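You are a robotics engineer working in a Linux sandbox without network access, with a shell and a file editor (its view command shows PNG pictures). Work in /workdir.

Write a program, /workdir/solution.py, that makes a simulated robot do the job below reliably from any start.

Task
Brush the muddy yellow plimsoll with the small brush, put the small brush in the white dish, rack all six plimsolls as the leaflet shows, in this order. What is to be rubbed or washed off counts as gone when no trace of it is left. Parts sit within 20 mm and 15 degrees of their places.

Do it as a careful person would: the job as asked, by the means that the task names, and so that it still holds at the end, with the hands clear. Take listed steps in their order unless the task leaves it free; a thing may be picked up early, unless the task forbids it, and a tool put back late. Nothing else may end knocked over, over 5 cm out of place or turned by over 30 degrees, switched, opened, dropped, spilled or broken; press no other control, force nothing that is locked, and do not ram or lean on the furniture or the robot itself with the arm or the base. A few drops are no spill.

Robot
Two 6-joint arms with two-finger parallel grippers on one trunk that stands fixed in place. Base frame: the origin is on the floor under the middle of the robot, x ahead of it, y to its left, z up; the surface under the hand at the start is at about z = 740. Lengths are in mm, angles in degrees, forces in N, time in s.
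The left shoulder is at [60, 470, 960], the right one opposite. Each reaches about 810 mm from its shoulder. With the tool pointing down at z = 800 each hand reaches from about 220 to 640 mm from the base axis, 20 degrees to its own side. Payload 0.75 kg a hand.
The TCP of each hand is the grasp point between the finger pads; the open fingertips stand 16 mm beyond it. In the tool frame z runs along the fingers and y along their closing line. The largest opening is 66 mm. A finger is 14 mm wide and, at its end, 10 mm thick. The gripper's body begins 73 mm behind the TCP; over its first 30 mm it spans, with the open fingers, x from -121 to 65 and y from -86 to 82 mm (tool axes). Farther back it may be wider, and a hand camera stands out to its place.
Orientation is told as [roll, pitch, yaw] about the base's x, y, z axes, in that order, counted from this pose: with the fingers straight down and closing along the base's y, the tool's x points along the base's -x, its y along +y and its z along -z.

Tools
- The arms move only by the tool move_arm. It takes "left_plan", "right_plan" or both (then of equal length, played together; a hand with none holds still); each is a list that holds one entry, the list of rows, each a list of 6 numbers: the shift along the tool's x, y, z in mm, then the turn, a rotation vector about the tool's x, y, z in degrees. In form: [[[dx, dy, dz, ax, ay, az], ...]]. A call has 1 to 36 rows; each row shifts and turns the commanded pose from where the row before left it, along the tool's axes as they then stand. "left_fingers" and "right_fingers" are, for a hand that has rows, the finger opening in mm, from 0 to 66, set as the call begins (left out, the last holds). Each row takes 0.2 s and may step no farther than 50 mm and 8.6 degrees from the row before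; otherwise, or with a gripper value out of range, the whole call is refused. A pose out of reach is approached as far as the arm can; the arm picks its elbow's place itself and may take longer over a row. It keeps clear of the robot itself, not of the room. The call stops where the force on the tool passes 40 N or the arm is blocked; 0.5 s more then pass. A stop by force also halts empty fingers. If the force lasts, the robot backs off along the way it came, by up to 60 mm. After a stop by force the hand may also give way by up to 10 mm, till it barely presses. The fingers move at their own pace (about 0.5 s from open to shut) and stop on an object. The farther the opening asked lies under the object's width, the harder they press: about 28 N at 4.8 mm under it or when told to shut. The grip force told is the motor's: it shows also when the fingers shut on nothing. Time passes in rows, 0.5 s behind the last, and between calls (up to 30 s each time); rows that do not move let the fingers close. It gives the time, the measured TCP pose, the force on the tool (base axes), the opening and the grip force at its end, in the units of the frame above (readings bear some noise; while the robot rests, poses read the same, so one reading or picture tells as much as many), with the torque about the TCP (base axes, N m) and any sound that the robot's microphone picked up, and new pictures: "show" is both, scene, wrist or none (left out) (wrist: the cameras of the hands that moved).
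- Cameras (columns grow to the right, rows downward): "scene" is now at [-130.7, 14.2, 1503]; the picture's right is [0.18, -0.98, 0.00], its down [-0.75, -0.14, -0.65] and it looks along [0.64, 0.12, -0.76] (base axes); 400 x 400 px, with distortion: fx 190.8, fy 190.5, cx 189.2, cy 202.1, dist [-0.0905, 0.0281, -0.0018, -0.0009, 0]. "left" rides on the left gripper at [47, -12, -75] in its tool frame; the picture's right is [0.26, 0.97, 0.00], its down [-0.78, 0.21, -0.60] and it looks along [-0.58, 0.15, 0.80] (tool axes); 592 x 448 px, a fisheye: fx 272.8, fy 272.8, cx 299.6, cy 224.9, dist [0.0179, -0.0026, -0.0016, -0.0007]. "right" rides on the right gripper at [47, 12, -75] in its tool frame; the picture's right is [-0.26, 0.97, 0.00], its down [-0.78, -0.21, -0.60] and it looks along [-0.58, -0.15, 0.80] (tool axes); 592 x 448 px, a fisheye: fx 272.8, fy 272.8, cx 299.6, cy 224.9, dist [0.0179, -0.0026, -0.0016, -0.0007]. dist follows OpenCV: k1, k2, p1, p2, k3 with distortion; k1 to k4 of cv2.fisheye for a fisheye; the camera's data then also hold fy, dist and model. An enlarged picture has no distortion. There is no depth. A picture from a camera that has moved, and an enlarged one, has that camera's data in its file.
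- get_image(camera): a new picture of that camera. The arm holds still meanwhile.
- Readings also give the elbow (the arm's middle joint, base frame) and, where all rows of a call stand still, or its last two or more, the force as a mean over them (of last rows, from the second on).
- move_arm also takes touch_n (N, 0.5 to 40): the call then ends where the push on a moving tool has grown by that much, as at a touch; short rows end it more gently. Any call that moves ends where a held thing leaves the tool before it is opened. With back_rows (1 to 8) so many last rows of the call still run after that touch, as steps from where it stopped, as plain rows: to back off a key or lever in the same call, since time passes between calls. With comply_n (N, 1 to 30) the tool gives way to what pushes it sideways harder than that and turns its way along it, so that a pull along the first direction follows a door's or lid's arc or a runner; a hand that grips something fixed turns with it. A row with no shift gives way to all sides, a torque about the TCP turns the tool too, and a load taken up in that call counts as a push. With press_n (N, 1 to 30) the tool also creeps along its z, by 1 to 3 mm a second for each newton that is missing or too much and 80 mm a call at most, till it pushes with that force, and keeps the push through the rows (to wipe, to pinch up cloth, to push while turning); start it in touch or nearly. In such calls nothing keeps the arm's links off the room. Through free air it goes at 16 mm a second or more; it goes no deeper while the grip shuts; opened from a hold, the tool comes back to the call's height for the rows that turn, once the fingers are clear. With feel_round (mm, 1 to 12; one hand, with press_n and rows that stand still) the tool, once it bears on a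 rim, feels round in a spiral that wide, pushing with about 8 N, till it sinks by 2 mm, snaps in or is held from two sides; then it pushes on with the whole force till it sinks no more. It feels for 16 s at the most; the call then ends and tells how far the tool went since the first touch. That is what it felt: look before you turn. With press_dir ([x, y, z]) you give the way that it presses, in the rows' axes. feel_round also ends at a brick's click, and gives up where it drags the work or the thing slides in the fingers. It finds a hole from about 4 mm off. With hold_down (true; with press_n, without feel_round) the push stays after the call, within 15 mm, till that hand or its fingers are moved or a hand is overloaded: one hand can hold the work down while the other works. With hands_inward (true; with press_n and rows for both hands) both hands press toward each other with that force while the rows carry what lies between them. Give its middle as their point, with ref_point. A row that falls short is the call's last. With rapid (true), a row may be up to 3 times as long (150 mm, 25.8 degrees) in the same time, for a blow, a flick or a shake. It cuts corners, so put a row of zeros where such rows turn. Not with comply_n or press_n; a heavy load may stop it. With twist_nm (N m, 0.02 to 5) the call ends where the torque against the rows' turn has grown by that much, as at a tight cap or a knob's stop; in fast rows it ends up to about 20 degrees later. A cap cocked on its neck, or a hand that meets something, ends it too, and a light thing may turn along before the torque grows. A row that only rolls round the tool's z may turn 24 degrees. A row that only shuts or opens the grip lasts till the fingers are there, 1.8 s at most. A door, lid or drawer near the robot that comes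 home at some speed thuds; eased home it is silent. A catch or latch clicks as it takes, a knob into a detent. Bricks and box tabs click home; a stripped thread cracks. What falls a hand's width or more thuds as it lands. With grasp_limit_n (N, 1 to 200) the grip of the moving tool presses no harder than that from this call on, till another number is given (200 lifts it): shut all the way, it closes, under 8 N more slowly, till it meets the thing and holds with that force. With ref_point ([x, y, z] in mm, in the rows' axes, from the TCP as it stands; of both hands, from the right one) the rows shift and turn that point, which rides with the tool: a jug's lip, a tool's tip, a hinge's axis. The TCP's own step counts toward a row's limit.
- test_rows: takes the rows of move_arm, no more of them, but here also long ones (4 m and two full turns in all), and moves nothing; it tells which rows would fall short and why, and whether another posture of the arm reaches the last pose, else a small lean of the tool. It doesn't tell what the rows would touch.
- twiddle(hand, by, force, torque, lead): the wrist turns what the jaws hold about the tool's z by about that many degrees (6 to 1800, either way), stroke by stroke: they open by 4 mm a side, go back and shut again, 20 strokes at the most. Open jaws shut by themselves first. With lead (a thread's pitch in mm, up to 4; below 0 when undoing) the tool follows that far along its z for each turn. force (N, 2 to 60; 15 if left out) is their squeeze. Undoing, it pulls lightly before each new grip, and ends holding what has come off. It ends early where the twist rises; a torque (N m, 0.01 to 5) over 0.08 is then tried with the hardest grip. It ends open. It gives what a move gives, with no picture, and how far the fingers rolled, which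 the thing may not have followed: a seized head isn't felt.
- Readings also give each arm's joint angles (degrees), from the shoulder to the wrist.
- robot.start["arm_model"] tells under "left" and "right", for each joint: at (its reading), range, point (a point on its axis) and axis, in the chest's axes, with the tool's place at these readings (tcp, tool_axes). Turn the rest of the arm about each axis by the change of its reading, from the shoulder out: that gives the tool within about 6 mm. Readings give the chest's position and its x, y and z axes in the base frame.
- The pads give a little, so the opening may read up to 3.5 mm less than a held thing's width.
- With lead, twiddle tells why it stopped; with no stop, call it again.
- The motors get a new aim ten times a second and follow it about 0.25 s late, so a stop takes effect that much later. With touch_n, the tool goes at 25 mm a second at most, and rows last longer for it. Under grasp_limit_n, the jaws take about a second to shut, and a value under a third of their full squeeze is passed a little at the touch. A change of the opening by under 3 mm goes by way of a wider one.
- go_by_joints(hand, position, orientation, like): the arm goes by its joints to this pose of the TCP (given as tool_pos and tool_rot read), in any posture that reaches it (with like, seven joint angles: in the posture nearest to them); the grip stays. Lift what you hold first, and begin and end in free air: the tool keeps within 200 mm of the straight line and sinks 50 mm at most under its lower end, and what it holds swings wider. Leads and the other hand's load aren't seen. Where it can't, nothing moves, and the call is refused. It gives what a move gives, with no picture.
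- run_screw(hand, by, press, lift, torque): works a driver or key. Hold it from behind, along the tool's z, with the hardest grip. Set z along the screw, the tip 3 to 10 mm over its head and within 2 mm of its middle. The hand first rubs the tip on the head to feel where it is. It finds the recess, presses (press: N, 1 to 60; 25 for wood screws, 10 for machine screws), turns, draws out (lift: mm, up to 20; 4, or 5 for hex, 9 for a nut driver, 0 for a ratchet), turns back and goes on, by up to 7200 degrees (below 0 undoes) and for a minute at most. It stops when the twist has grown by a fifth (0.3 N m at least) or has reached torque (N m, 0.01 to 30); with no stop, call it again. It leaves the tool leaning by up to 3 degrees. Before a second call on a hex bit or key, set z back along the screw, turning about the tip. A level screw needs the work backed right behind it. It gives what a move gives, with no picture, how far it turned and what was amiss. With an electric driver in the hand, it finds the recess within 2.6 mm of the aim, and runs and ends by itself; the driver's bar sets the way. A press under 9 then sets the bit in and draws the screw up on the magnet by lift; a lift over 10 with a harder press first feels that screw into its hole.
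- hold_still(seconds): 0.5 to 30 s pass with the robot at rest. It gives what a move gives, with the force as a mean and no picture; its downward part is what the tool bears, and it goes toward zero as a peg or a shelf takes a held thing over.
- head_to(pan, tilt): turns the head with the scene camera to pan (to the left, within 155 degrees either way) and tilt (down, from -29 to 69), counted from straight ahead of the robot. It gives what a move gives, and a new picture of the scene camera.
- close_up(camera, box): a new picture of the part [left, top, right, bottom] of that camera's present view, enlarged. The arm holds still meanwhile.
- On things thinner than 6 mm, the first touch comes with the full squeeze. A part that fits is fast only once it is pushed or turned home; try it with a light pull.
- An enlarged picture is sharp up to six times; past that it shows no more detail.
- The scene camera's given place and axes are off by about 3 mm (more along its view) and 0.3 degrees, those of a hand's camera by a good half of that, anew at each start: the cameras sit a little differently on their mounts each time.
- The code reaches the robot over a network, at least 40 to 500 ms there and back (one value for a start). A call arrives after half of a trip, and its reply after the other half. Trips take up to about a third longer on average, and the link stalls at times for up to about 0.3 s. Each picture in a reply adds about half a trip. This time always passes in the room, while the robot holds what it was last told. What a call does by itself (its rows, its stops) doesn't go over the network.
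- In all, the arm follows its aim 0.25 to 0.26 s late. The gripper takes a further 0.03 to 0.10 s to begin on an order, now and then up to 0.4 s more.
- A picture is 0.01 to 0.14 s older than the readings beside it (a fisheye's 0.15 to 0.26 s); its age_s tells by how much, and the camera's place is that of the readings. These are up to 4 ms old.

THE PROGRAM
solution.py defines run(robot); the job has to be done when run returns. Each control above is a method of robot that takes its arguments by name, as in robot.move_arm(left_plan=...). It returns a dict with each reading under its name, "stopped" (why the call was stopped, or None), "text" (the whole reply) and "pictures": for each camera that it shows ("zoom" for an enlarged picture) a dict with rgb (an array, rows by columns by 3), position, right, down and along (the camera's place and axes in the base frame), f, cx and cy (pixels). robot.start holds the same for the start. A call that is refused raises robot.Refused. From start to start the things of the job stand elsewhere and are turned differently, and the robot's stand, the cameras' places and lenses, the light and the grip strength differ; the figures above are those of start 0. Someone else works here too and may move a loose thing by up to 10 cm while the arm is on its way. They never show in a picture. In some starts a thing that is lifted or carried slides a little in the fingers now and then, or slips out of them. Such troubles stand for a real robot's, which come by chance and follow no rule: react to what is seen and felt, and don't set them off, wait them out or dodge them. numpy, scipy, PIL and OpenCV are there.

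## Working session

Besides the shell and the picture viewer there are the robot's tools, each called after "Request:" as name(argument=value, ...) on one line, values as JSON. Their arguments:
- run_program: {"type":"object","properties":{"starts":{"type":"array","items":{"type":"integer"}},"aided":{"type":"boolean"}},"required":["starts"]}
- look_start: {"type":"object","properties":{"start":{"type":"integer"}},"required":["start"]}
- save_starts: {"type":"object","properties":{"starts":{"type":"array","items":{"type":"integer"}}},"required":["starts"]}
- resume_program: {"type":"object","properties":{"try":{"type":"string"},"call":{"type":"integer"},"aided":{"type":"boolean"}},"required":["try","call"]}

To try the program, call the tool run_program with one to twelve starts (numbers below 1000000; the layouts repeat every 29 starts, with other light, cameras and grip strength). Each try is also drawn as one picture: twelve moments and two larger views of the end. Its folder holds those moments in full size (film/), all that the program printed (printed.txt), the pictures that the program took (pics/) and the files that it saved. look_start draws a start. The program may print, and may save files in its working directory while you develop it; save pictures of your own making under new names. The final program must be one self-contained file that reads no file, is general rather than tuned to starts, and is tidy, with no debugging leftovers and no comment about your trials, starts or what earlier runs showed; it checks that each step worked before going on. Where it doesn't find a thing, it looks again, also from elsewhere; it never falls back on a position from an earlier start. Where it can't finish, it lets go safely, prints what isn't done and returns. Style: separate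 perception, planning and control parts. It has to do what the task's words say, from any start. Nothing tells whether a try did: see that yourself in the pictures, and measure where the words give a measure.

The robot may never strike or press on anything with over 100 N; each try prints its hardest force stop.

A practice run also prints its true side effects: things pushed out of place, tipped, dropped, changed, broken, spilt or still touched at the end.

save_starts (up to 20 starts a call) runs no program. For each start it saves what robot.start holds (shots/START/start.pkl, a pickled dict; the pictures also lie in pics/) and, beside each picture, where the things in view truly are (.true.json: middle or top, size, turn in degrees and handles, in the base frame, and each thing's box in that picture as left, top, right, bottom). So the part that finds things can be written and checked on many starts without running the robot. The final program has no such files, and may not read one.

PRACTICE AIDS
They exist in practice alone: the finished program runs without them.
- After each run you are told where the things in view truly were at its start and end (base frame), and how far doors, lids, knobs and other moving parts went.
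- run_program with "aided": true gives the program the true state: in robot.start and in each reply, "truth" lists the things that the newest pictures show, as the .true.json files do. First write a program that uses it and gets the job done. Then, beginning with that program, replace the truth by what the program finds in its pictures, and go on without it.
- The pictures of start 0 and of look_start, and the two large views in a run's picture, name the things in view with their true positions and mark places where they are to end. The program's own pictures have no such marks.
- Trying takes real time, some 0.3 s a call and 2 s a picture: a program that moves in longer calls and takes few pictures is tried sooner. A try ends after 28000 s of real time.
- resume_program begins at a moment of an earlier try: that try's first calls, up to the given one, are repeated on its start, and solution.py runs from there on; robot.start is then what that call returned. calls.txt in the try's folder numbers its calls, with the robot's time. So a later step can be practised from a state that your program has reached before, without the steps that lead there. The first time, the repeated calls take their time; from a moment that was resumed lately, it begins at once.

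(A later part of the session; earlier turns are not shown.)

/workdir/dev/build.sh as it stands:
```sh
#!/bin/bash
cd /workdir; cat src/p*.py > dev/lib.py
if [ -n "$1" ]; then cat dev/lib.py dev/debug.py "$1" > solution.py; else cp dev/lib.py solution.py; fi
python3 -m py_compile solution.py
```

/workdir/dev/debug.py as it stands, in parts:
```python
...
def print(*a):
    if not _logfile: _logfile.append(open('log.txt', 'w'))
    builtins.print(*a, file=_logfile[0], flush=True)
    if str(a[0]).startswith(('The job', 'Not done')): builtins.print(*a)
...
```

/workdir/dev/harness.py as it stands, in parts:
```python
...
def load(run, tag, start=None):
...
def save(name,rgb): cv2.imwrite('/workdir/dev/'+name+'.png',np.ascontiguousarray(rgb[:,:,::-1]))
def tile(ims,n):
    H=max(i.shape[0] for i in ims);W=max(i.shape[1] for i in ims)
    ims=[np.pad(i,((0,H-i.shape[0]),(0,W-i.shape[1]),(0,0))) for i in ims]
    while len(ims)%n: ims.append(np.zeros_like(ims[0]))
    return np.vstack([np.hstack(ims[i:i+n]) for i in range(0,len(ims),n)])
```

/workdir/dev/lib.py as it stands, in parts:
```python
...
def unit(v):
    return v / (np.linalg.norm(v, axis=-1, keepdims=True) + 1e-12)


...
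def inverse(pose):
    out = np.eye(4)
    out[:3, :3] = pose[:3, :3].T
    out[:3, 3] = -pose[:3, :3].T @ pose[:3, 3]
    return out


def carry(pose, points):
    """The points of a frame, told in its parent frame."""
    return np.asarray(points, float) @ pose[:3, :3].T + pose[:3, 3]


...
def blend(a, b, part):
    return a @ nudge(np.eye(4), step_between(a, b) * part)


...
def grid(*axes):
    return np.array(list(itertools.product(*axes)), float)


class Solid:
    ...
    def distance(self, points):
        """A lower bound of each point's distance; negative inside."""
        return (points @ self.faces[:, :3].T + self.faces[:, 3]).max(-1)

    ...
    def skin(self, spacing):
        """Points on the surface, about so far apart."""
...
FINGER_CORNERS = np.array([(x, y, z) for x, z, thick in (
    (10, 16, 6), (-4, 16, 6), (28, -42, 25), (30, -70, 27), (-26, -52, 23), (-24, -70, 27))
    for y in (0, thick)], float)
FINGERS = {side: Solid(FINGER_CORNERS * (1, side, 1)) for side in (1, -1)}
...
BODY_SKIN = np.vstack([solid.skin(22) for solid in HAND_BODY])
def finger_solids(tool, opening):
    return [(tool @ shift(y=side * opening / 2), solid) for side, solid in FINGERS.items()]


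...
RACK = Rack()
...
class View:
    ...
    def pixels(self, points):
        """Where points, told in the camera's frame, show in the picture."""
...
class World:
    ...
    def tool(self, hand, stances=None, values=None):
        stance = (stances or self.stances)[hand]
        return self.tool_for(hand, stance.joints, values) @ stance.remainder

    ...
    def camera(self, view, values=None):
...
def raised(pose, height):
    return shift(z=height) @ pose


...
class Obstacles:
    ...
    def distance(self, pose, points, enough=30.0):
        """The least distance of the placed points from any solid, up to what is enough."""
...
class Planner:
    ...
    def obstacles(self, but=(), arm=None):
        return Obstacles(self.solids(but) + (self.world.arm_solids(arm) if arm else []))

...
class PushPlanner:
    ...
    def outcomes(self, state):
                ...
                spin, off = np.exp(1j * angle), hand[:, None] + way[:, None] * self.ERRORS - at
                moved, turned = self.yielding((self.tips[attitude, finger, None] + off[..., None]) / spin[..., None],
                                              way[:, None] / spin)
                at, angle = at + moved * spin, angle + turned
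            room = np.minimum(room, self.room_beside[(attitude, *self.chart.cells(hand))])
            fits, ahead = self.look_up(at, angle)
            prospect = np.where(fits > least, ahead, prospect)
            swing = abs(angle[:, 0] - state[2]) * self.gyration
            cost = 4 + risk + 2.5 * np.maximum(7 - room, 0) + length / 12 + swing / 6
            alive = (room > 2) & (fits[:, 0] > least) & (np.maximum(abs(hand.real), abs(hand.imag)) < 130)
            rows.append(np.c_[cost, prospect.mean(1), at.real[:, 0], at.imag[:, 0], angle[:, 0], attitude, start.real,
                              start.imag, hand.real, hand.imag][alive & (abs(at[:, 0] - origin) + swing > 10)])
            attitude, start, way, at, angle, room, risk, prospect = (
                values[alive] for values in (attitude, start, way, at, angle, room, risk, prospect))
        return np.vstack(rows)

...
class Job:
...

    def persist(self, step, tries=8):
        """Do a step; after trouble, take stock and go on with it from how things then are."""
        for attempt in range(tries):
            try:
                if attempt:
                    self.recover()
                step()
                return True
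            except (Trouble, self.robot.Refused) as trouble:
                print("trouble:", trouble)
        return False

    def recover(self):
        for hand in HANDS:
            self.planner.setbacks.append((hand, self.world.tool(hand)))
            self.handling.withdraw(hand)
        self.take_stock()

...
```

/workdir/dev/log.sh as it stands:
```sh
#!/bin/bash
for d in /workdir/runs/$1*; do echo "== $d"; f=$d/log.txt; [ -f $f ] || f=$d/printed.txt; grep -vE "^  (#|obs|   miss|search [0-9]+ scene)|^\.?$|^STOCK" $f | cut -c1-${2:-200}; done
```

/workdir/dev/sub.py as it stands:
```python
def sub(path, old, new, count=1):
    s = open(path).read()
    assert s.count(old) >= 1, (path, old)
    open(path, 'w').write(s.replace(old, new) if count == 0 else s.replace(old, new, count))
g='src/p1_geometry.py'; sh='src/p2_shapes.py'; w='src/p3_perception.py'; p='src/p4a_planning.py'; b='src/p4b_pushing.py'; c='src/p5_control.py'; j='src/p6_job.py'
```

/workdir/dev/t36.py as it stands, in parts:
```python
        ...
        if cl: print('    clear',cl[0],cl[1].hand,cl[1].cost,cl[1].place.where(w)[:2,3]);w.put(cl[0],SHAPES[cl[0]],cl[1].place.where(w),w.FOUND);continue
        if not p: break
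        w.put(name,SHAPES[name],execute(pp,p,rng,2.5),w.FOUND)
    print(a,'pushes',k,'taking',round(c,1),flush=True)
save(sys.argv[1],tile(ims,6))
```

```bash
cd /workdir; python3 - <<'E'
exec(open('dev/sub.py').read())
sub(g,"(10, 16, 6), (-4, 16, 6),","(10, 16, 10), (-4, 16, 10),")
s=open('dev/t36.py').read()
s=s.replace("        if not p: break\n","""        if not p: break
        ob=pl.obstacles([name]);P=np.vstack([FINGERS[sd].skin(3)+(0,sd*p.opening/2,0) for sd in (1,-1)]+[BODY_SKIN]);tip=P[P[:,2]>13]
        print(f"      real room: tip {min(ob.distance(raised(p.start,h),tip) for h in range(0,70,2)):.1f} down {min(ob.distance(raised(p.start,h),P) for h in range(0,70,2)):.1f} along {min(ob.distance(blend(p.start,p.end,h),P) for h in np.linspace(0,1,20)):.1f}",p.hand,p.opening,p.start[:3,2].round(2),p.hopeful)
""")
open('dev/t36.py','w').write(s)
E
./dev/build.sh; export OMP_NUM_THREADS=1; (timeout 560 python3 dev/t36.py m 0 20 24 25 28 8 > /tmp/a.txt &  timeout 560 python3 dev/t36.py m2 0 3 > /tmp/b.txt; wait); cat /tmp/a.txt /tmp/b.txt
```

```text
  20 0 prospect 37 times 8 4
      real room: tip 19.1 down 0.5 along 0.5 right 57 [ 0.5  0.3 -0.8] True
20 pushes 1 taking 0.3
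  24 0 prospect 34 times 9 3
      real room: tip 9.9 down 9.9 along 4.4 right 57 [ 0.2  0.3 -0.9] True
24 pushes 1 taking 0.3
  25 0 prospect 35 times 7 3
      real room: tip 2.9 down 2.9 along 1.5 right 57 [ 0.2  0.3 -0.9] True
    jam
25 pushes 1 taking 2.5
  28 0 prospect 21 times 7 2
      real room: tip 7.9 down 7.9 along 7.9 right 57 [ 0.2  0.3 -0.9] True
28 pushes 1 taking 0.0
  8 0 prospect 130 times 7 0
    clear left blue plimsoll right 0.5625 [ 400. -364.]
  8 1 prospect 107 times 7 11
      real room: tip 5.3 down 0.8 along 0.8 right 57 [-0.  -0.3 -1. ] False
  8 2 prospect 123 times 7 11
      real room: tip 3.9 down 2.3 along 1.7 right 57 [ 0.   0.3 -1. ] False
  8 3 prospect 78 times 7 11
      real room: tip 6.7 down 1.7 along 1.3 right 57 [ 0.  -0.3 -1. ] True
    jam
  8 4 prospect 75 times 7 12
      real room: tip 4.1 down 2.0 along 0.6 right 57 [-0.  -0.3 -1. ] True
    jam
  8 5 prospect 74 times 6 14
      real room: tip 6.2 down -0.0 along -0.0 right 57 [-0.  -0.3 -1. ] True
    jam
  8 6 prospect 108 times 6 13
      real room: tip 6.4 down -0.3 along -0.3 right 57 [-0.  -0.3 -1. ] True
    jam
  8 7 prospect 69 times 6 15
      real room: tip 4.7 down 1.5 along 0.8 right 57 [-0.  -0.3 -1. ] True
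    jam
  8 8 prospect 68 times 5 15
      real room: tip 4.8 down 1.4 along -0.5 right 57 [-0.  -0.3 -1. ] True
    jam
  8 9 prospect 68 times 6 15
      real room: tip 7.0 down 1.3 along 1.3 right 57 [ 0.  -0.3 -1. ] True
    jam
  8 10 prospect 67 times 7 16
      real room: tip 5.4 down 0.7 along 0.7 right 57 [-0.  -0.3 -1. ] True
  8 11 prospect 50 times 6 19
      real room: tip 1.5 down 0.1 along 0.1 right 0 [-0.   0.3 -1. ] True
8 pushes 11 taking inf
  3 0 prospect 388 times 8 16
    clear left blue plimsoll right 0.6722767699876527 [ 325. -193.]
  3 1 prospect 388 times 8 13
      real room: tip 6.3 down -0.1 along -0.1 left 57 [-0.  -0.3 -1. ] True
  3 2 prospect 198 times 7 9
      real room: tip 3.8 down 2.0 along 1.9 left 57 [ 0.  -0.3 -1. ] True
  3 3 prospect 39 times 7 12
      real room: tip 4.7 down 4.7 along 4.7 right 57 [ 0.2  0.3 -0.9] True
    jam
  3 4 prospect 40 times 7 15
      real room: tip 12.9 down 12.9 along 3.7 right 0 [-0.   0.5 -0.9] True
  3 5 prospect 45 times 7 12
      real room: tip 3.3 down 3.3 along 3.3 right 57 [ 0.2  0.3 -0.9] True
3 pushes 6 taking 2.8
```

View /workdir/dev/m.png

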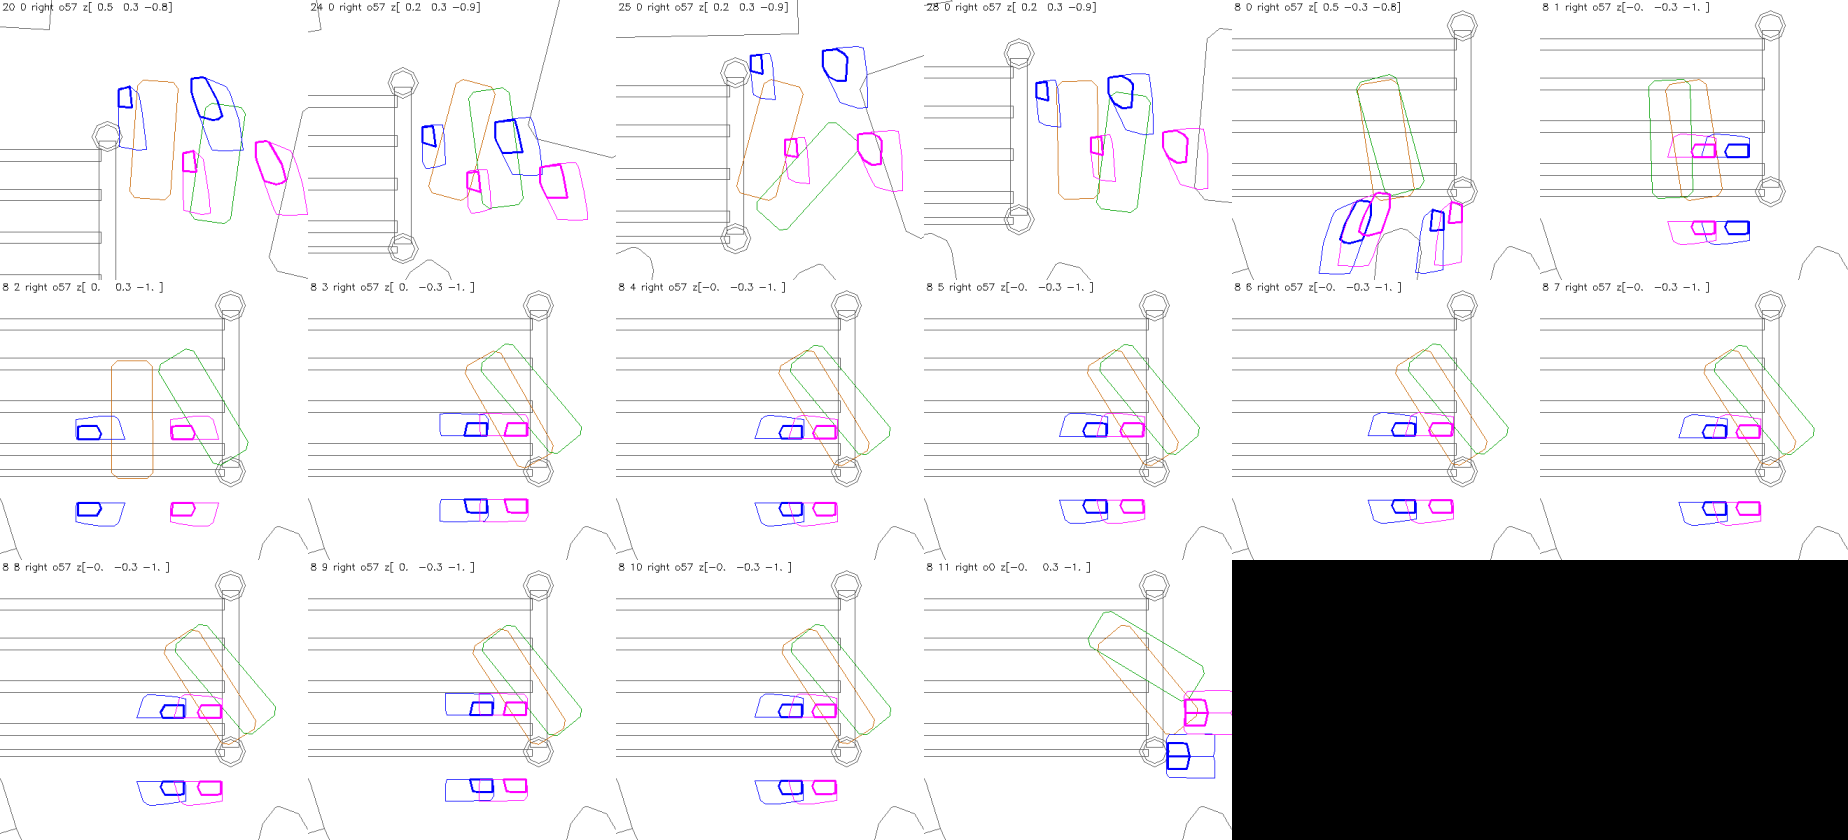

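View /workdir/dev/m2.png

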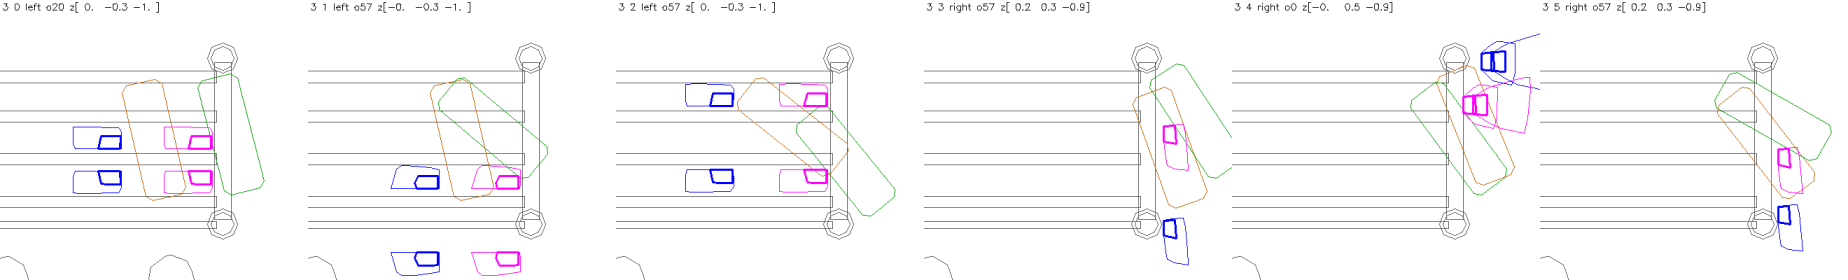

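```bash
cd /workdir; python3 - <<'E'
exec(open('dev/sub.py').read())
sub(b,"2.5 * np.maximum(7 - room, 0) + length","0.8 * np.maximum(8 - room, 0) ** 2 + length")
sub(j,'''    def persist(self, step, tries=8):
        """Do a step; after trouble, take stock and go on with it from how things then are."""
        for attempt in range(tries):
            try:
                if attempt:
                    self.recover()
                step()
                return True
            except (Trouble, self.robot.Refused) as trouble:
                print("trouble:", trouble)
        return False
''','''    def persist(self, step, tries=12):
        """Do a step; after trouble, take stock and go on with it, unless the same trouble keeps coming."""
        troubles = []
        while len(troubles) < tries and not (len(troubles) >= 4 and len(set(troubles[-4:])) == 1):
            try:
                if troubles:
                    self.recover()
                step()
                return True
            except (Trouble, self.robot.Refused) as trouble:
                print("trouble:", trouble)
                troubles.append(str(trouble))
        return False
''')
E
cat dev/e3.py; ./dev/build.sh dev/e3.py
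```

```text
def run(robot):
    job = Job(Spy(robot))
    job.persist(job.take_stock, 1) and job.persist(partial(job.make_room, "brush"), 3)
```

Request:
run_program(starts=[32,66,61,37], aided=true)

```text
start 32: the program ran to its end; ended at 305 s after 78 calls; force stops 0; side effects: none; picture: runs/033_start32/film.png
truly, at the start (base frame, mm): small brush middle [483.0, 56.0, 756.0], turned 13.0 degrees; muddy yellow plimsoll middle [305.0, 187.0, 763.0], turned -178.0 degrees; dish top [535.0, -214.0, 744.0], turned -93.0 degrees; left red plimsoll middle [300.0, -115.0, 763.0], turned 8.0 degrees; right red plimsoll middle [299.0, 451.0, 763.0], turned 165.0 degrees; right yellow plimsoll middle [277.0, 281.0, 763.0], turned -171.0 degrees; left blue plimsoll middle [307.0, 31.0, 763.0], turned -170.0 degrees; right blue plimsoll middle [319.0, 598.0, 763.0], turned 12.0 degrees; white dish middle [535.0, -214.0, 748.0], turned -93.0 degrees; plimsoll leaflet middle [737.0, 177.0, 873.0], turned -88.0 degrees
truly, at the end (base frame, mm): small brush middle [509.0, -34.0, 756.0], turned 61.0 degrees; muddy yellow plimsoll middle [305.0, 187.0, 763.0], turned -178.0 degrees; dish top [535.0, -214.0, 744.0], turned -93.0 degrees; left red plimsoll middle [300.0, -115.0, 763.0], turned 8.0 degrees; right red plimsoll middle [299.0, 451.0, 763.0], turned 165.0 degrees; right yellow plimsoll middle [277.0, 281.0, 763.0], turned -171.0 degrees; left blue plimsoll middle [321.0, -194.0, 763.0], turned 0.0 degrees; right blue plimsoll middle [319.0, 598.0, 763.0], turned 12.0 degrees; white dish middle [535.0, -214.0, 748.0], turned -93.0 degrees; plimsoll leaflet middle [737.0, 177.0, 873.0], turned -88.0 degrees

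start 66: the program ran to its end; ended at 741 s after 183 calls; force stops 0; side effects: none; picture: runs/033_start66/film.png
truly, at the start (base frame, mm): small brush middle [554.0, -137.0, 756.0], turned 9.0 degrees; muddy yellow plimsoll middle [422.0, 4.0, 763.0], turned -165.0 degrees; dish top [622.0, -379.0, 744.0], turned -108.0 degrees; left red plimsoll middle [385.0, -263.0, 763.0], turned 15.0 degrees; right red plimsoll middle [400.0, 260.0, 763.0], turned 165.0 degrees; right yellow plimsoll middle [414.0, 119.0, 763.0], turned 178.0 degrees; left blue plimsoll middle [402.0, -139.0, 763.0], turned 170.0 degrees; right blue plimsoll middle [427.0, 431.0, 763.0], turned -5.0 degrees; white dish middle [622.0, -379.0, 748.0], turned -108.0 degrees
truly, at the end (base frame, mm): small brush middle [580.0, -175.0, 756.0], turned 55.0 degrees; muddy yellow plimsoll middle [422.0, 4.0, 763.0], turned -165.0 degrees; dish top [622.0, -379.0, 744.0], turned -108.0 degrees; left red plimsoll middle [385.0, -263.0, 763.0], turned 15.0 degrees; right red plimsoll middle [400.0, 260.0, 763.0], turned 165.0 degrees; right yellow plimsoll middle [414.0, 119.0, 763.0], turned 178.0 degrees; left blue plimsoll middle [399.0, -364.0, 763.0], turned 180.0 degrees; right blue plimsoll middle [427.0, 431.0, 763.0], turned -5.0 degrees; white dish middle [622.0, -379.0, 748.0], turned -108.0 degrees; plimsoll leaflet middle [823.0, 99.0, 873.0], turned -96.0 degrees

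start 61: the program ran to its end; ended at 347 s after 100 calls; force stops 3, the hardest at 42 N; side effects: none; picture: runs/033_start61/film.png
truly, at the start (base frame, mm): small brush middle [483.0, 56.0, 756.0], turned 13.0 degrees; muddy yellow plimsoll middle [305.0, 187.0, 763.0], turned -178.0 degrees; dish top [535.0, -214.0, 744.0], turned -93.0 degrees; left red plimsoll middle [300.0, -115.0, 763.0], turned 8.0 degrees; right red plimsoll middle [299.0, 451.0, 763.0], turned 165.0 degrees; right yellow plimsoll middle [277.0, 281.0, 763.0], turned -171.0 degrees; left blue plimsoll middle [307.0, 32.0, 763.0], turned -170.0 degrees; right blue plimsoll middle [319.0, 598.0, 763.0], turned 12.0 degrees; white dish middle [535.0, -214.0, 748.0], turned -93.0 degrees
truly, at the end (base frame, mm): small brush middle [489.0, 0.0, 756.0], turned 32.0 degrees; muddy yellow plimsoll middle [305.0, 187.0, 763.0], turned -178.0 degrees; dish top [535.0, -214.0, 744.0], turned -93.0 degrees; left red plimsoll middle [300.0, -115.0, 763.0], turned 8.0 degrees; right red plimsoll middle [299.0, 451.0, 763.0], turned 165.0 degrees; right yellow plimsoll middle [277.0, 281.0, 763.0], turned -171.0 degrees; left blue plimsoll middle [316.0, -194.0, 763.0], turned 180.0 degrees; right blue plimsoll middle [319.0, 598.0, 763.0], turned 12.0 degrees; plimsoll leaflet middle [737.0, 178.0, 873.0], turned -88.0 degrees; white dish middle [535.0, -214.0, 748.0], turned -93.0 degrees

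start 37: the program ran to its end; ended at 791 s after 185 calls; force stops 0; side effects: none; picture: runs/033_start37/film.png
truly, at the start (base frame, mm): small brush middle [554.0, -137.0, 756.0], turned 9.0 degrees; muddy yellow plimsoll middle [422.0, 4.0, 763.0], turned -165.0 degrees; dish top [622.0, -379.0, 744.0], turned -108.0 degrees; left red plimsoll middle [385.0, -263.0, 763.0], turned 15.0 degrees; right red plimsoll middle [400.0, 260.0, 763.0], turned 165.0 degrees; right yellow plimsoll middle [414.0, 119.0, 763.0], turned 178.0 degrees; left blue plimsoll middle [402.0, -139.0, 763.0], turned 170.0 degrees; right blue plimsoll middle [427.0, 431.0, 763.0], turned -5.0 degrees; white dish middle [622.0, -379.0, 748.0], turned -108.0 degrees
truly, at the end (base frame, mm): small brush middle [583.0, -192.0, 756.0], turned 52.0 degrees; muddy yellow plimsoll middle [422.0, 4.0, 763.0], turned -165.0 degrees; dish top [622.0, -379.0, 744.0], turned -108.0 degrees; left red plimsoll middle [385.0, -263.0, 763.0], turned 15.0 degrees; right red plimsoll middle [400.0, 260.0, 763.0], turned 165.0 degrees; right yellow plimsoll middle [414.0, 119.0, 763.0], turned 178.0 degrees; left blue plimsoll middle [403.0, -350.0, 763.0], turned -180.0 degrees; right blue plimsoll middle [427.0, 431.0, 763.0], turned -5.0 degrees; white dish middle [622.0, -379.0, 748.0], turned -108.0 degrees; plimsoll leaflet middle [823.0, 99.0, 873.0], turned -96.0 degrees
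```

```bash
cd /workdir; dev/log.sh 033 175 | grep -v "^  search" | sed 's/(the readings.*//'; grep -B3 "^trouble" runs/033_start61/log.txt | grep "^  #" | cut -c1-110; sed -i 's/for run,start in .*/for run,start in [tuple(map(int,a.split(":"))) for a in sys.argv[1:]]:/' dev/t41.py; python3 dev/t41.py 33:61
```

```text
== /workdir/runs/033_start32
PUSH left open 20 [465.9 103.1 775.5] -> [466.1  22.1 775.5] axis [ 0.  -0.3 -1. ] from (484,59,0 y13 t0) expect (490,-10,0 y15 t0) [10s]
PLACED lbp [-1.4  0.1 -1.3 -0.2 -0.3 -0.1]
PUSH left open 57 [414.   94.9 775.5] -> [414.2  22.9 775.5] axis [ 0.  -0.3 -1. ] from (484,59,0 y13 t0) expect (495,32,0 y50 t0) [10s]
PUSHED to (494,32,-0 y45 t0)
PUSH left open 20 [467.9  74.2 775.5] -> [468.   23.2 775.5] axis [ 0.  -0.3 -1. ] from (494,32,0 y45 t0) expect (511,9,0 y49 t0) [13s]
PUSHED to (505,8,-0 y-125 t0)
PUSH left open 57 [486.8  81.6 775.5] -> [487.   21.6 775.5] axis [ 0.  -0.3 -1. ] from (505,8,0 y-125 t0) expect (495,-36,0 y-141 t0) [10s]
PUSHED to (509,-32,0 y-119 t0)
== /workdir/runs/033_start37
PUSH right open 20 [ 561.3 -165.   777. ] -> [ 561.3 -147.   777. ] axis [-0.   0.3 -1. ] from (549,-133,0 y-172 t0) expect (550,-120,0 y-176 t0) [5s]
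NEAR obs17 lbp least 0.62 False (397,-137,68 y169 t1) [0.7s]
trouble: the left blue plimsoll can't be made out in the right hand
the left blue plimsoll has slipped out of the right hand
PUSH right open 57 [505.2 -93.2 775. ] -> [ 505.3 -123.2  775. ] axis [-0.  0. -1.] from (549,-133,0 y-171 t0) expect (550,-152,0 y-167 t0) [1s]
PLACED lbp [ 0.8  1.2 -0.3 -0.3 -0.6 -0.1]
PUSH right open 57 [ 505.9 -167.4  775. ] -> [ 505.8 -131.4  775. ] axis [-0.  0. -1.] from (550,-133,0 y-171 t0) expect (551,-107,0 y178 t0) [11s]
NEAR obs32 brush least 0.84 False (549,-133,-0 y-171 t0) [0.6s]
NEAR obs33 brush least 0.87 False (549,-133,-0 y-172 t0) [0.6s]
PUSHED to (551,-109,-0 y-8 t0)
PUSH right open 57 [505.2 -79.1 775.5] -> [ 505.4 -130.1  775.5] axis [-0.   0.3 -1. ] from (551,-109,0 y-8 t0) expect (556,-149,0 y14 t0) [15s]
NEAR obs35 brush least 0.76 False (551,-108,-0 y-8 t0) [0.6s]
NEAR obs36 brush least 0.80 False (552,-108,-0 y-8 t0) [0.6s]
PUSHED to (557,-146,-0 y19 t0)
PUSH right open 57 [ 507.3 -108.2  775. ] -> [ 507.5 -171.2  775. ] axis [-0.  0. -1.] from (557,-146,0 y19 t0) expect (571,-186,0 y39 t0) [10s]
NEAR obs40 brush least 0.81 False (558,-146,-0 y20 t0) [0.7s]
NEAR obs41 brush least 0.84 True (559,-146,-0 y21 t0) [0.6s]
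PUSHED to (572,-176,-0 y-134 t0)
PUSH right open 57 [ 508.4 -150.6  775.5] -> [ 508.5 -177.6  775.5] axis [ 0.  -0.3 -1. ] from (572,-176,0 y-134 t0) expect (577,-182,0 y-128 t0) [16s]
PUSHED to (575,-179,-0 y-133 t0)
PUSH right open 57 [ 602.6 -226.9  793.9] -> [ 575.6 -227.   793.9] axis [ 0.5  0.3 -0.8] from (575,-179,0 y-133 t0) expect (571,-176,0 y-140 t0) [27s]
PUSHED to (568,-177,-0 y-141 t0)
PUSH right open 57 [ 506.1 -144.8  775.5] -> [ 506.2 -177.8  775.5] axis [ 0.  -0.3 -1. ] from (568,-177,0 y-141 t0) expect (574,-186,0 y-133 t0) [18s]
PUSHED to (572,-183,-0 y48 t0)
PUSH right open 20 [ 596.3 -231.1  775.5] -> [ 569.3 -231.1  775.5] axis [-0.   0.3 -1. ] from (572,-183,0 y48 t0) expect (567,-179,0 y40 t0) [21s]
NEAR obs50 brush least 0.86 False (573,-183,-0 y47 t0) [1.1s]
NEAR obs51 brush least 0.84 False (573,-183,-0 y46 t0) [0.9s]
PUSHED to (569,-180,-0 y42 t0)
PUSH right open 57 [ 506.9 -150.3  775.5] -> [ 506.9 -177.3  775.5] axis [ 0.  -0.3 -1. ] from (569,-180,0 y42 t0) expect (574,-187,0 y47 t0) [23s]
PUSHED to (570,-184,-0 y-133 t0)
PUSH right open 20 [ 596.3 -230.2  775.5] -> [ 569.3 -230.2  775.5] axis [-0.   0.3 -1. ] from (570,-184,0 y-133 t0) expect (565,-180,0 y-141 t0) [21s]
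NEAR obs55 brush least 0.85 False (571,-184,-0 y-134 t0) [0.6s]
PUSHED to (568,-181,-0 y-141 t0)
PUSH right open 57 [ 505.5 -155.4  777. ] -> [ 505.5 -182.4  777. ] axis [ 0.  -0.3 -1. ] from (568,-181,0 y-141 t0) expect (572,-189,0 y-134 t0) [15s]
PUSHED to (571,-189,-0 y48 t0)
PUSH right open 20 [ 500.9 -222.8  777. ] -> [ 514.8 -228.5  777. ] axis [-0.   0.3 -1. ] from (571,-189,0 y48 t0) expect (578,-188,0 y55 t0) [26s]
PUSHED to (578,-188,-0 y-127 t0)
== /workdir/runs/033_start61
PUSH left open 20 [470.   99.6 775.5] -> [470.1  18.6 775.5] axis [ 0.  -0.3 -1. ] from (486,56,0 y-167 t0) expect (489,-14,0 y-171 t0) [10s]
PLACED lbp [ 4.1  0.5 -1.2 -0.  -0.1 -0. ]
PUSH left open 57 [416.2  85.4 777. ] -> [416.3  13.4 777. ] axis [ 0.  -0.3 -1. ] from (486,56,0 y-167 t0) expect (498,26,0 y-130 t0) [13s]
PUSHED to (497,26,-0 y-133 t0)
PUSH left open 20 [508.9  94.1 775.5] -> [509.   37.1 775.5] axis [ 0.  -0.3 -1. ] from (497,26,0 y-133 t0) expect (481,-12,0 y-145 t0) [17s]
NEAR obs22 brush least 0.81 False (496,25,-0 y-133 t0) [0.6s]
NEAR obs23 brush least 0.81 False (496,25,-0 y-133 t0) [0.6s]
trouble: the left arm stopped: stopped in row 10 (left hand): the force on the tool passed its limit at 40 N 
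PUSH left open 57 [490.5  96.6 775.5] -> [490.7  21.6 775.5] axis [ 0.  -0.3 -1. ] from (497,27,0 y-133 t0) expect (478,-22,0 y-161 t0) [18s]
trouble: the left arm stopped: stopped in row 8 (left hand): the force on the tool passed its limit at 42 N 
PUSH left open 20 [508.7  94.7 775.5] -> [508.8  37.7 775.5] axis [ 0.  -0.3 -1. ] from (497,27,0 y-133 t0) expect (481,-12,0 y-145 t0) [19s]
NEAR obs42 brush least 0.81 False (496,26,-0 y-133 t0) [0.6s]
NEAR obs43 brush least 0.81 False (496,26,-0 y-133 t0) [0.6s]
trouble: the left arm stopped: stopped in row 8 (left hand): the force on the tool passed its limit at 40 N 
== /workdir/runs/033_start66
PUSH right open 20 [ 565.1 -170.6  777. ] -> [ 565.  -149.6  777. ] axis [-0.   0.3 -1. ] from (551,-139,0 y8 t0) expect (552,-122,0 y4 t0) [6s]
NEAR obs17 lbp least 0.86 False (399,-142,69 y168 t0) [0.7s]
NEAR obs18 lbp least 0.86 False (401,-367,70 y-180 t1) [0.8s]
PLACED lbp [ 1.4  0.2 -1.6 -0.3 -0.3 -0.2]
PUSH right open 57 [ 507.7 -176.8  775. ] -> [ 507.7 -143.8  775. ] axis [ 0. -0. -1.] from (552,-139,0 y9 t0) expect (554,-114,0 y-3 t0) [11s]
NEAR obs21 brush least 0.82 False (551,-139,-0 y9 t0) [0.6s]
NEAR obs22 brush least 0.83 False (551,-139,-0 y9 t0) [0.6s]
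PUSHED to (553,-120,-0 y-4 t0)
PUSH right open 20 [ 564.6 -161.8  775.5] -> [ 564.5 -134.8  775.5] axis [-0.   0.3 -1. ] from (553,-120,0 y-4 t0) expect (551,-102,0 y4 t0) [9s]
NEAR obs24 brush least 0.78 False (553,-119,-0 y-4 t0) [0.6s]
NEAR obs25 brush least 0.79 False (553,-119,-0 y-4 t0) [0.7s]
PUSHED to (553,-106,-0 y0 t0)
PUSH right open 57 [507.  -72.5 777. ] -> [ 507.2 -156.5  777. ] axis [-0.   0.3 -1. ] from (553,-106,0 y0 t0) expect (566,-174,0 y33 t0) [11s]
PUSHED to (572,-160,-0 y45 t0)
PUSH right open 57 [ 509.5 -142.2  775. ] -> [ 509.6 -175.2  775. ] axis [ 0. -0. -1.] from (572,-160,0 y45 t0) expect (580,-170,0 y55 t0) [2s]
PUSHED to (578,-171,-0 y57 t0)
PUSH right open 0 [ 586.2 -236.9  777.9] -> [ 566.8 -228.9  777.9] axis [-0.   0.5 -0.9] from (578,-171,0 y57 t0) expect (573,-168,0 y48 t0) [3s]
PUSHED to (575,-168,-0 y51 t0)
PUSH right open 57 [ 508.5 -150.4  775.5] -> [ 508.5 -180.4  775.5] axis [ 0.  -0.3 -1. ] from (575,-168,0 y51 t0) expect (581,-174,0 y59 t0) [5s]
PUSHED to (578,-174,-0 y57 t0)
PUSH right open 20 [ 595.8 -231.8  777.9] -> [ 579.2 -225.   777.9] axis [-0.   0.5 -0.9] from (578,-174,0 y57 t0) expect (573,-171,0 y49 t0) [10s]
PUSHED to (574,-170,-0 y49 t0)
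PUSH right open 57 [ 509.8 -152.   775.5] -> [ 509.8 -179.   775.5] axis [ 0.  -0.3 -1. ] from (574,-170,0 y49 t0) expect (581,-177,0 y57 t0) [8s]
PUSHED to (576,-174,-0 y55 t0)
PUSH right open 57 [ 510.1 -156.5  775.5] -> [ 510.1 -183.5  775.5] axis [ 0.  -0.3 -1. ] from (576,-174,0 y55 t0) expect (581,-179,0 y60 t0) [10s]
PUSHED to (577,-176,-0 y56 t0)
PUSH right open 0 [ 587.4 -233.5  777.9] -> [ 567.9 -225.5  777.9] axis [-0.   0.5 -0.9] from (577,-176,0 y56 t0) expect (572,-172,0 y47 t0) [7s]
PUSHED to (573,-171,0 y-132 t0)
PUSH right open 57 [ 509.1 -153.4  775.5] -> [ 509.2 -180.4  775.5] axis [ 0.  -0.3 -1. ] from (573,-171,0 y-132 t0) expect (580,-179,0 y-123 t0) [14s]
PUSHED to (576,-177,-0 y-125 t0)
  #59 t210 left rows 6 pos [506.6, 95.5, 780.7] F [-13.5, 10.9, 22.2] w 18.1 g 0.2 
  #60 t212 left rows 19 pos [506.4, 85.2, 781.7] F [4.5, -2.7, 1.8] w 11.6 g 3.6 stopped in row 10 (left hand)
  #77 t274 left rows 7 pos [489.2, 95.6, 781.1] F [-9.4, 8.0, 25.7] w 55.0 g 0.0 
  #78 t276 left rows 22 pos [490.2, 91.6, 783.2] F [5.7, -6.0, 3.1] w 59.6 g 0.0 stopped in row 8 (left hand):
  #99 t345 left rows 9 pos [503.8, 48.6, 760.8] F [12.5, -9.7, -4.2] w 17.1 g 0.0 
  #100 t347 left rows 14 pos [504.9, 53.1, 764.2] F [-12.9, 11.0, -0.1] w 16.6 g 0.0 stopped in row 8 (left ha
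61 58 F[-11.7, 8.4, 17.1] [509.9  94.1 785.7] 3.2 f- bar [  7.8 -16.8 -11.2] | 3.2 f+ bar [15.1  0.  -8.6]
61 59 F[-13.5, 10.9, 22.2] [510.6  93.7 785.6] 2.2 f+ bar [15.1  0.  -8.6] | 2.8 f- bar [  7.8 -16.8 -11.2]
61 60 STOP [510.4  83.4 786.6] -0.6 f+ bar [13.6  0.  -8. ] | 1.7 f- bar [-12.4   0.  -14.8]
61 76 F[-9.0, 5.6, 21.3] [492.8  94.8 786.3] 0.3 f+ bar [ -5.1   0.  -13.3] | 2.5 f- bar [ 10.1 -16.6  -9.6]
61 77 F[-9.4, 8.0, 25.7] [493.3  94.3 786. ] 0.0 f+ bar [ -3.1   0.  -13.3] | 1.9 f- bar [  1.9 -16.6 -12.3]
61 78 STOP [494.3  90.3 788.1] -0.7 f- bar [  9.2 -16.2  -7.9] | 1.2 f+ bar [ -5.    0.  -11.4]
61 96 F[-8.2, 6.1, 20.4] [509.   93.6 785.1] 3.7 f- bar [  1.    0.  -13.3] | 3.8 f- bar [ 11.1 -17.1 -11.3]
61 97 F[-11.9, 9.0, 21.9] [509.3  93.3 785. ] 3.6 f+ bar [-12.8   0.  -16.7] | 3.7 f- bar [ 11.1 -17.1 -11.3]
61 100 STOP [508.8  51.8 769.1] -1.6 b1 bar [-121.    0.  -66.] | 1.7 f- bar [ 19.4 -20.9 -26.3]
```

```bash
cd /workdir; cat > dev/t42.py <<'E'
import sys; sys.path.insert(0,'/workdir/dev')
from harness import *
ims=[]
for a in sys.argv[1:]:
    run,start,k=map(int,a.split(':'))
    w,v=load(run,k,start)
    S=4
    im=cv2.resize(np.clip(v.rgb*1.6,0,255).astype(np.uint8),None,fx=S,fy=S,interpolation=cv2.INTER_CUBIC)
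    cam=inverse(w.camera(v))
    for pose,solid in finger_solids(w.tool(v.camera,v.stances),v.stances[v.camera].opening):
        P=carry(cam@pose,[(10,0,16),(-4,0,16),(28,0,-42),(-26,0,-52),(19,0,-13),(-15,0,-18)])
        for uv in v.pixels(P): cv2.circle(im,tuple(np.round((uv+.5)*S-.5).astype(int)),3,(255,0,255),-1)
    ims.append(im[110*S:330*S,170*S:430*S]); print(a,v.camera,v.stances[v.camera].opening,w.values[w.slots[v.camera]][12:],np.sqrt(np.diag(w.spread))[w.slots[v.camera]][12:])
save('m',tile(ims,2))
E
grep -n "obs .* left" runs/033_start61/log.txt | sed -n '5,9p' | cut -c1-80;  grep -n "obs .* left" runs/033_start32/log.txt | sed -n '7,9p' | cut -c1-80; python3 dev/t42.py 33:61:23 33:32:23
```

```text
95:  obs 21 left rack:19/35 dish:68/68 lbp:22/28 brush:34/34
112:  obs 22 left rack:38/44 brush:42/62
117:  obs 23 left rack:36/40 brush:43/63
142:  obs 32 left rack:103/112 rrp:21/26 brush:48/48
146:  obs 33 left rack:90/101 rrp:18/18 brush:46/46
121:  obs 24 left rack:21/25 rrp:10/14 brush:46/50
125:  obs 25 left rack:24/27 brush:40/49
144:  obs 26 left rack:84/111 rrp:26/29 ryp:8/14 brush:37/38
33:61:23 left 20.1 [ 2.3  0.1 -0.3  0.1 -0.  -0. ] [0.7 0.5 1.4 0.1 0.1 0.2]
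33:32:23 left 65.7 [-1.6 -1.1  0.2  0.   0.   0. ] [0.7 0.7 1.4 0.1 0.1 0.2]
```

View /workdir/dev/m.png

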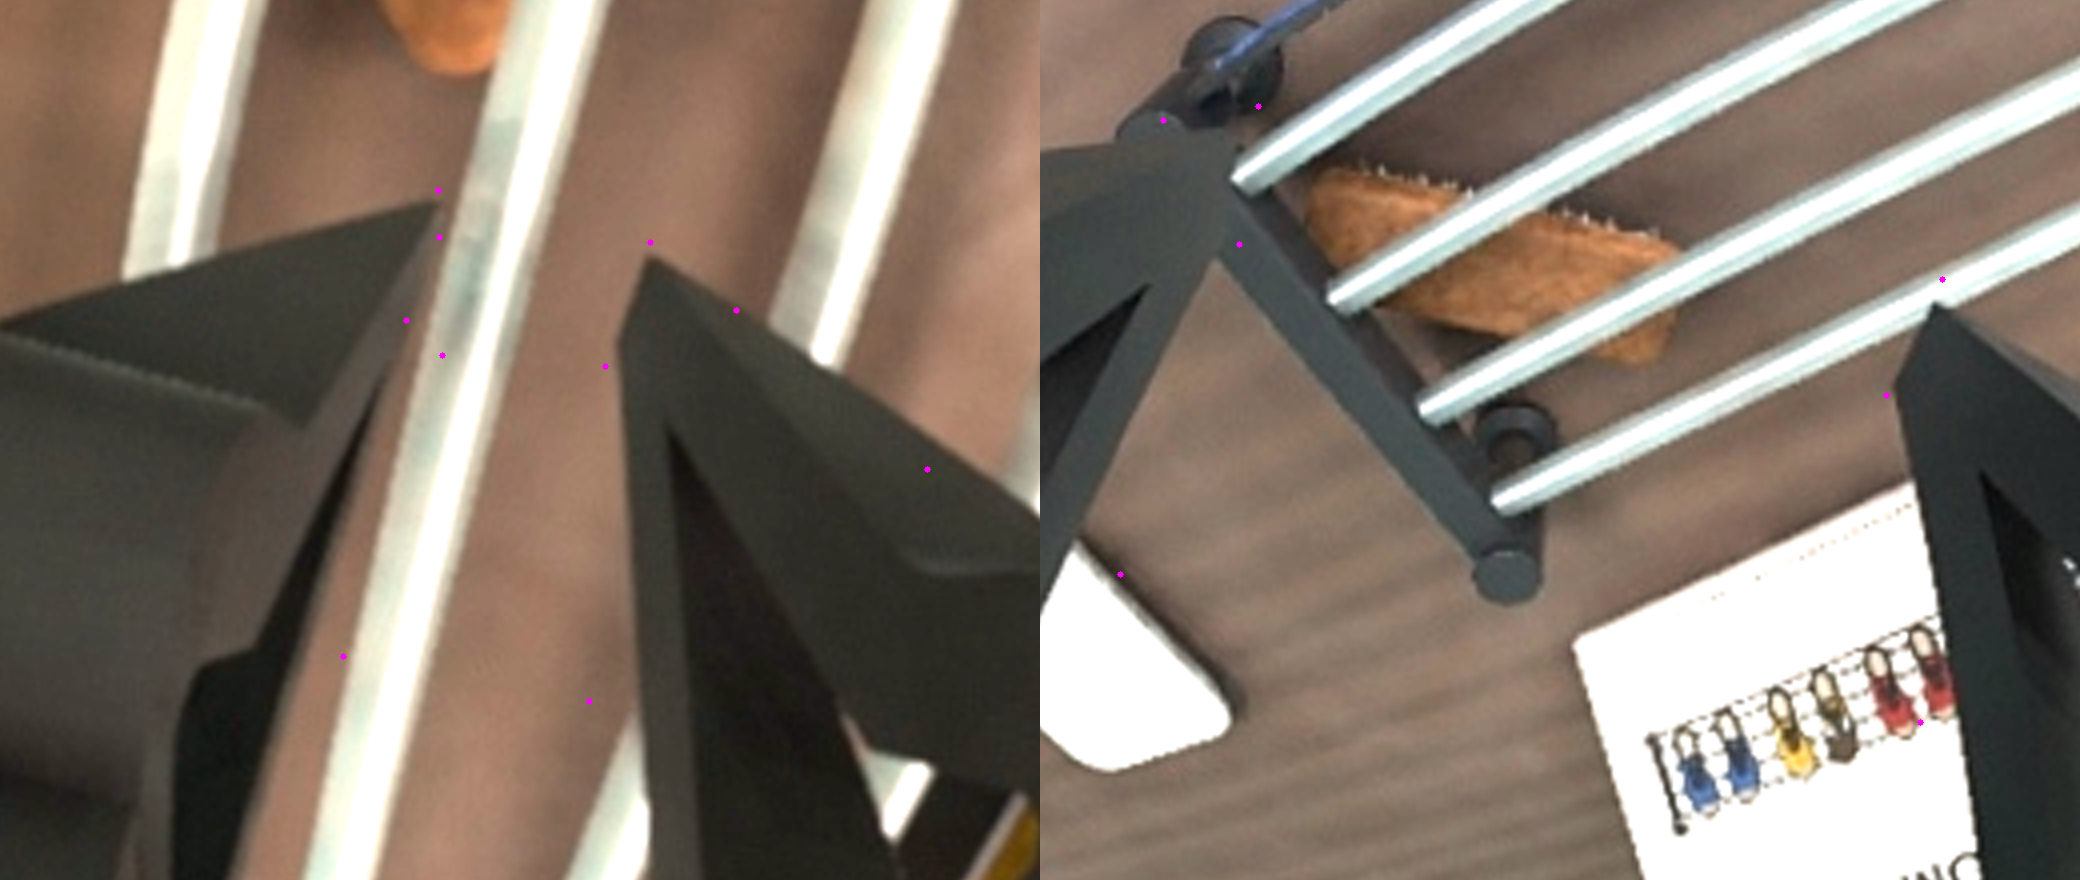

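```bash
cd /workdir; cat > dev/t43.py <<'E'
import sys; sys.path.insert(0,'/workdir/dev')
from harness import *
ims=[]
for a in sys.argv[1:]:
    run,start,k=map(int,a.split(':'))
    w,v=load(run,k,start)
    S=2
    im=cv2.resize(v.rgb,None,fx=S,fy=S,interpolation=cv2.INTER_CUBIC)
    L=inverse(w.camera(v))@w.pose('rack');eye=inverse(L)[:3,3]
    bars=grid(RACK.BARS_X,np.linspace(-248,248,120),[RACK.BAR_Z]);out=unit(np.cross(eye-bars,(0,1,0)))
    for uv in v.pixels(carry(L,np.vstack([bars+5*out,bars-5*out]))): cv2.circle(im,tuple(np.clip(np.round((uv+.5)*S-.5),-999,9999).astype(int)),1,(255,0,0),-1)
    ims.append(im[:700,150:1050]); print(a,v.camera,'tool in rack',(inverse(w.pose('rack'))@w.tool(v.camera,v.stances))[:3],w.pose('rack')[:3,3])
save('m',tile(ims,2))
E
python3 dev/t43.py 33:61:23 33:61:33; sed -n '108,126p' runs/033_start61/log.txt | cut -c1-170
```

```text
33:61:23 left tool in rack [[   0.    -1.    -0.    20.4]
 [  -1.    -0.    -0.3 -156.1]
 [   0.3    0.    -1.    90.7]] [487.1 250.6 740.2]
33:61:33 left tool in rack [[  -0.    -1.    -0.     4. ]
 [  -1.     0.    -0.3 -153.3]
 [   0.3    0.    -1.    88.9]] [487.2 250.5 740.1]
PUSH left open 20 [508.9  94.1 775.5] -> [509.   37.1 775.5] axis [ 0.  -0.3 -1. ] from (497,26,0 y-133 t0) expect (481,-12,0 y-145 t0) [17s]
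  #54 t198 left rows 30 pos [503.0, 93.8, 841.3] F [-7.3, 5.6, 1.3] w 20.1 g 0.1 
     miss [-0.9 -0.7  0.5] q [ 37.  48.  57.   9.  67. 123.] run [-12.6   5.7  -7.5   2.7   5.3 167.6] lag [-0.1  -0.38 -1.11  0.32  0.29  0.21]
  #55 t199 left rows 1 pos [503.0, 93.8, 841.3] F [-6.0, 5.2, 0.3] w 20.1 g 0.1 
  obs 22 left rack:38/44 brush:42/62
NEAR obs22 brush least 0.81 False (496,25,-0 y-133 t0) [0.6s]
  #56 t202 left rows 6 pos [503.6, 95.8, 825.7] F [0.9, -1.1, 3.3] w 20.1 g 0.0 
     miss [-1.   0.3 -1. ] q [ 37.  49.  58.  10.  66. 122.] run [-0.3  1.   1.   0.5 -2.  -1. ] lag [-0.11 -0.48 -0.14  0.4  -0.22 -0.44]
  #57 t203 left rows 1 pos [503.5, 95.9, 825.5] F [0.3, 0.3, 2.3] w 20.1 g 0.0 
  obs 23 left rack:36/40 brush:43/63
NEAR obs23 brush least 0.81 False (496,25,-0 y-133 t0) [0.6s]
  #58 t208 left rows 16 pos [505.9, 95.9, 780.8] F [-11.7, 8.4, 17.1] w 18.8 g 0.2 
     miss [ 1.7  0.3 10.2] q [ 37.  53.  59.  11.  60. 121.] run [-0.1  4.9  1.7  1.1 -6.7 -2.3] lag [ 0.04  0.57 -0.09  0.27 -0.81 -0.81]
  #59 t210 left rows 6 pos [506.6, 95.5, 780.7] F [-13.5, 10.9, 22.2] w 18.1 g 0.2 
     miss [ 2.4 -0.1 10.1] q [ 37.  53.  59.  11.  60. 121.] run [ 0.1  1.   0.1  0.  -0.7 -0.5] lag [ 0.2   0.99  0.12  0.27 -1.07 -1.67]
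  #60 t212 left rows 19 pos [506.4, 85.2, 781.7] F [4.5, -2.7, 1.8] w 11.6 g 3.6 stopped in row 10 (left hand): the force on the tool passed its limit at 40 N (the readin
trouble: the left arm stopped: stopped in row 10 (left hand): the force on the tool passed its limit at 40 N (the readings are from after the stop); the commanded pose is
  #61 t220 left rows 12 pos [514.0, 85.5, 861.8] F [1.6, -0.8, -5.2] w 19.5 g 0.0 
     miss [ 6.9  0.2 10.2] q [ 37.  50.  50.   9.  72. 126.] run [ 0.  -5.2 -3.7 -0.8  8.7  2.1] lag [ 0.45 -0.81 -1.66 -0.3   1.87 -0.53]
```

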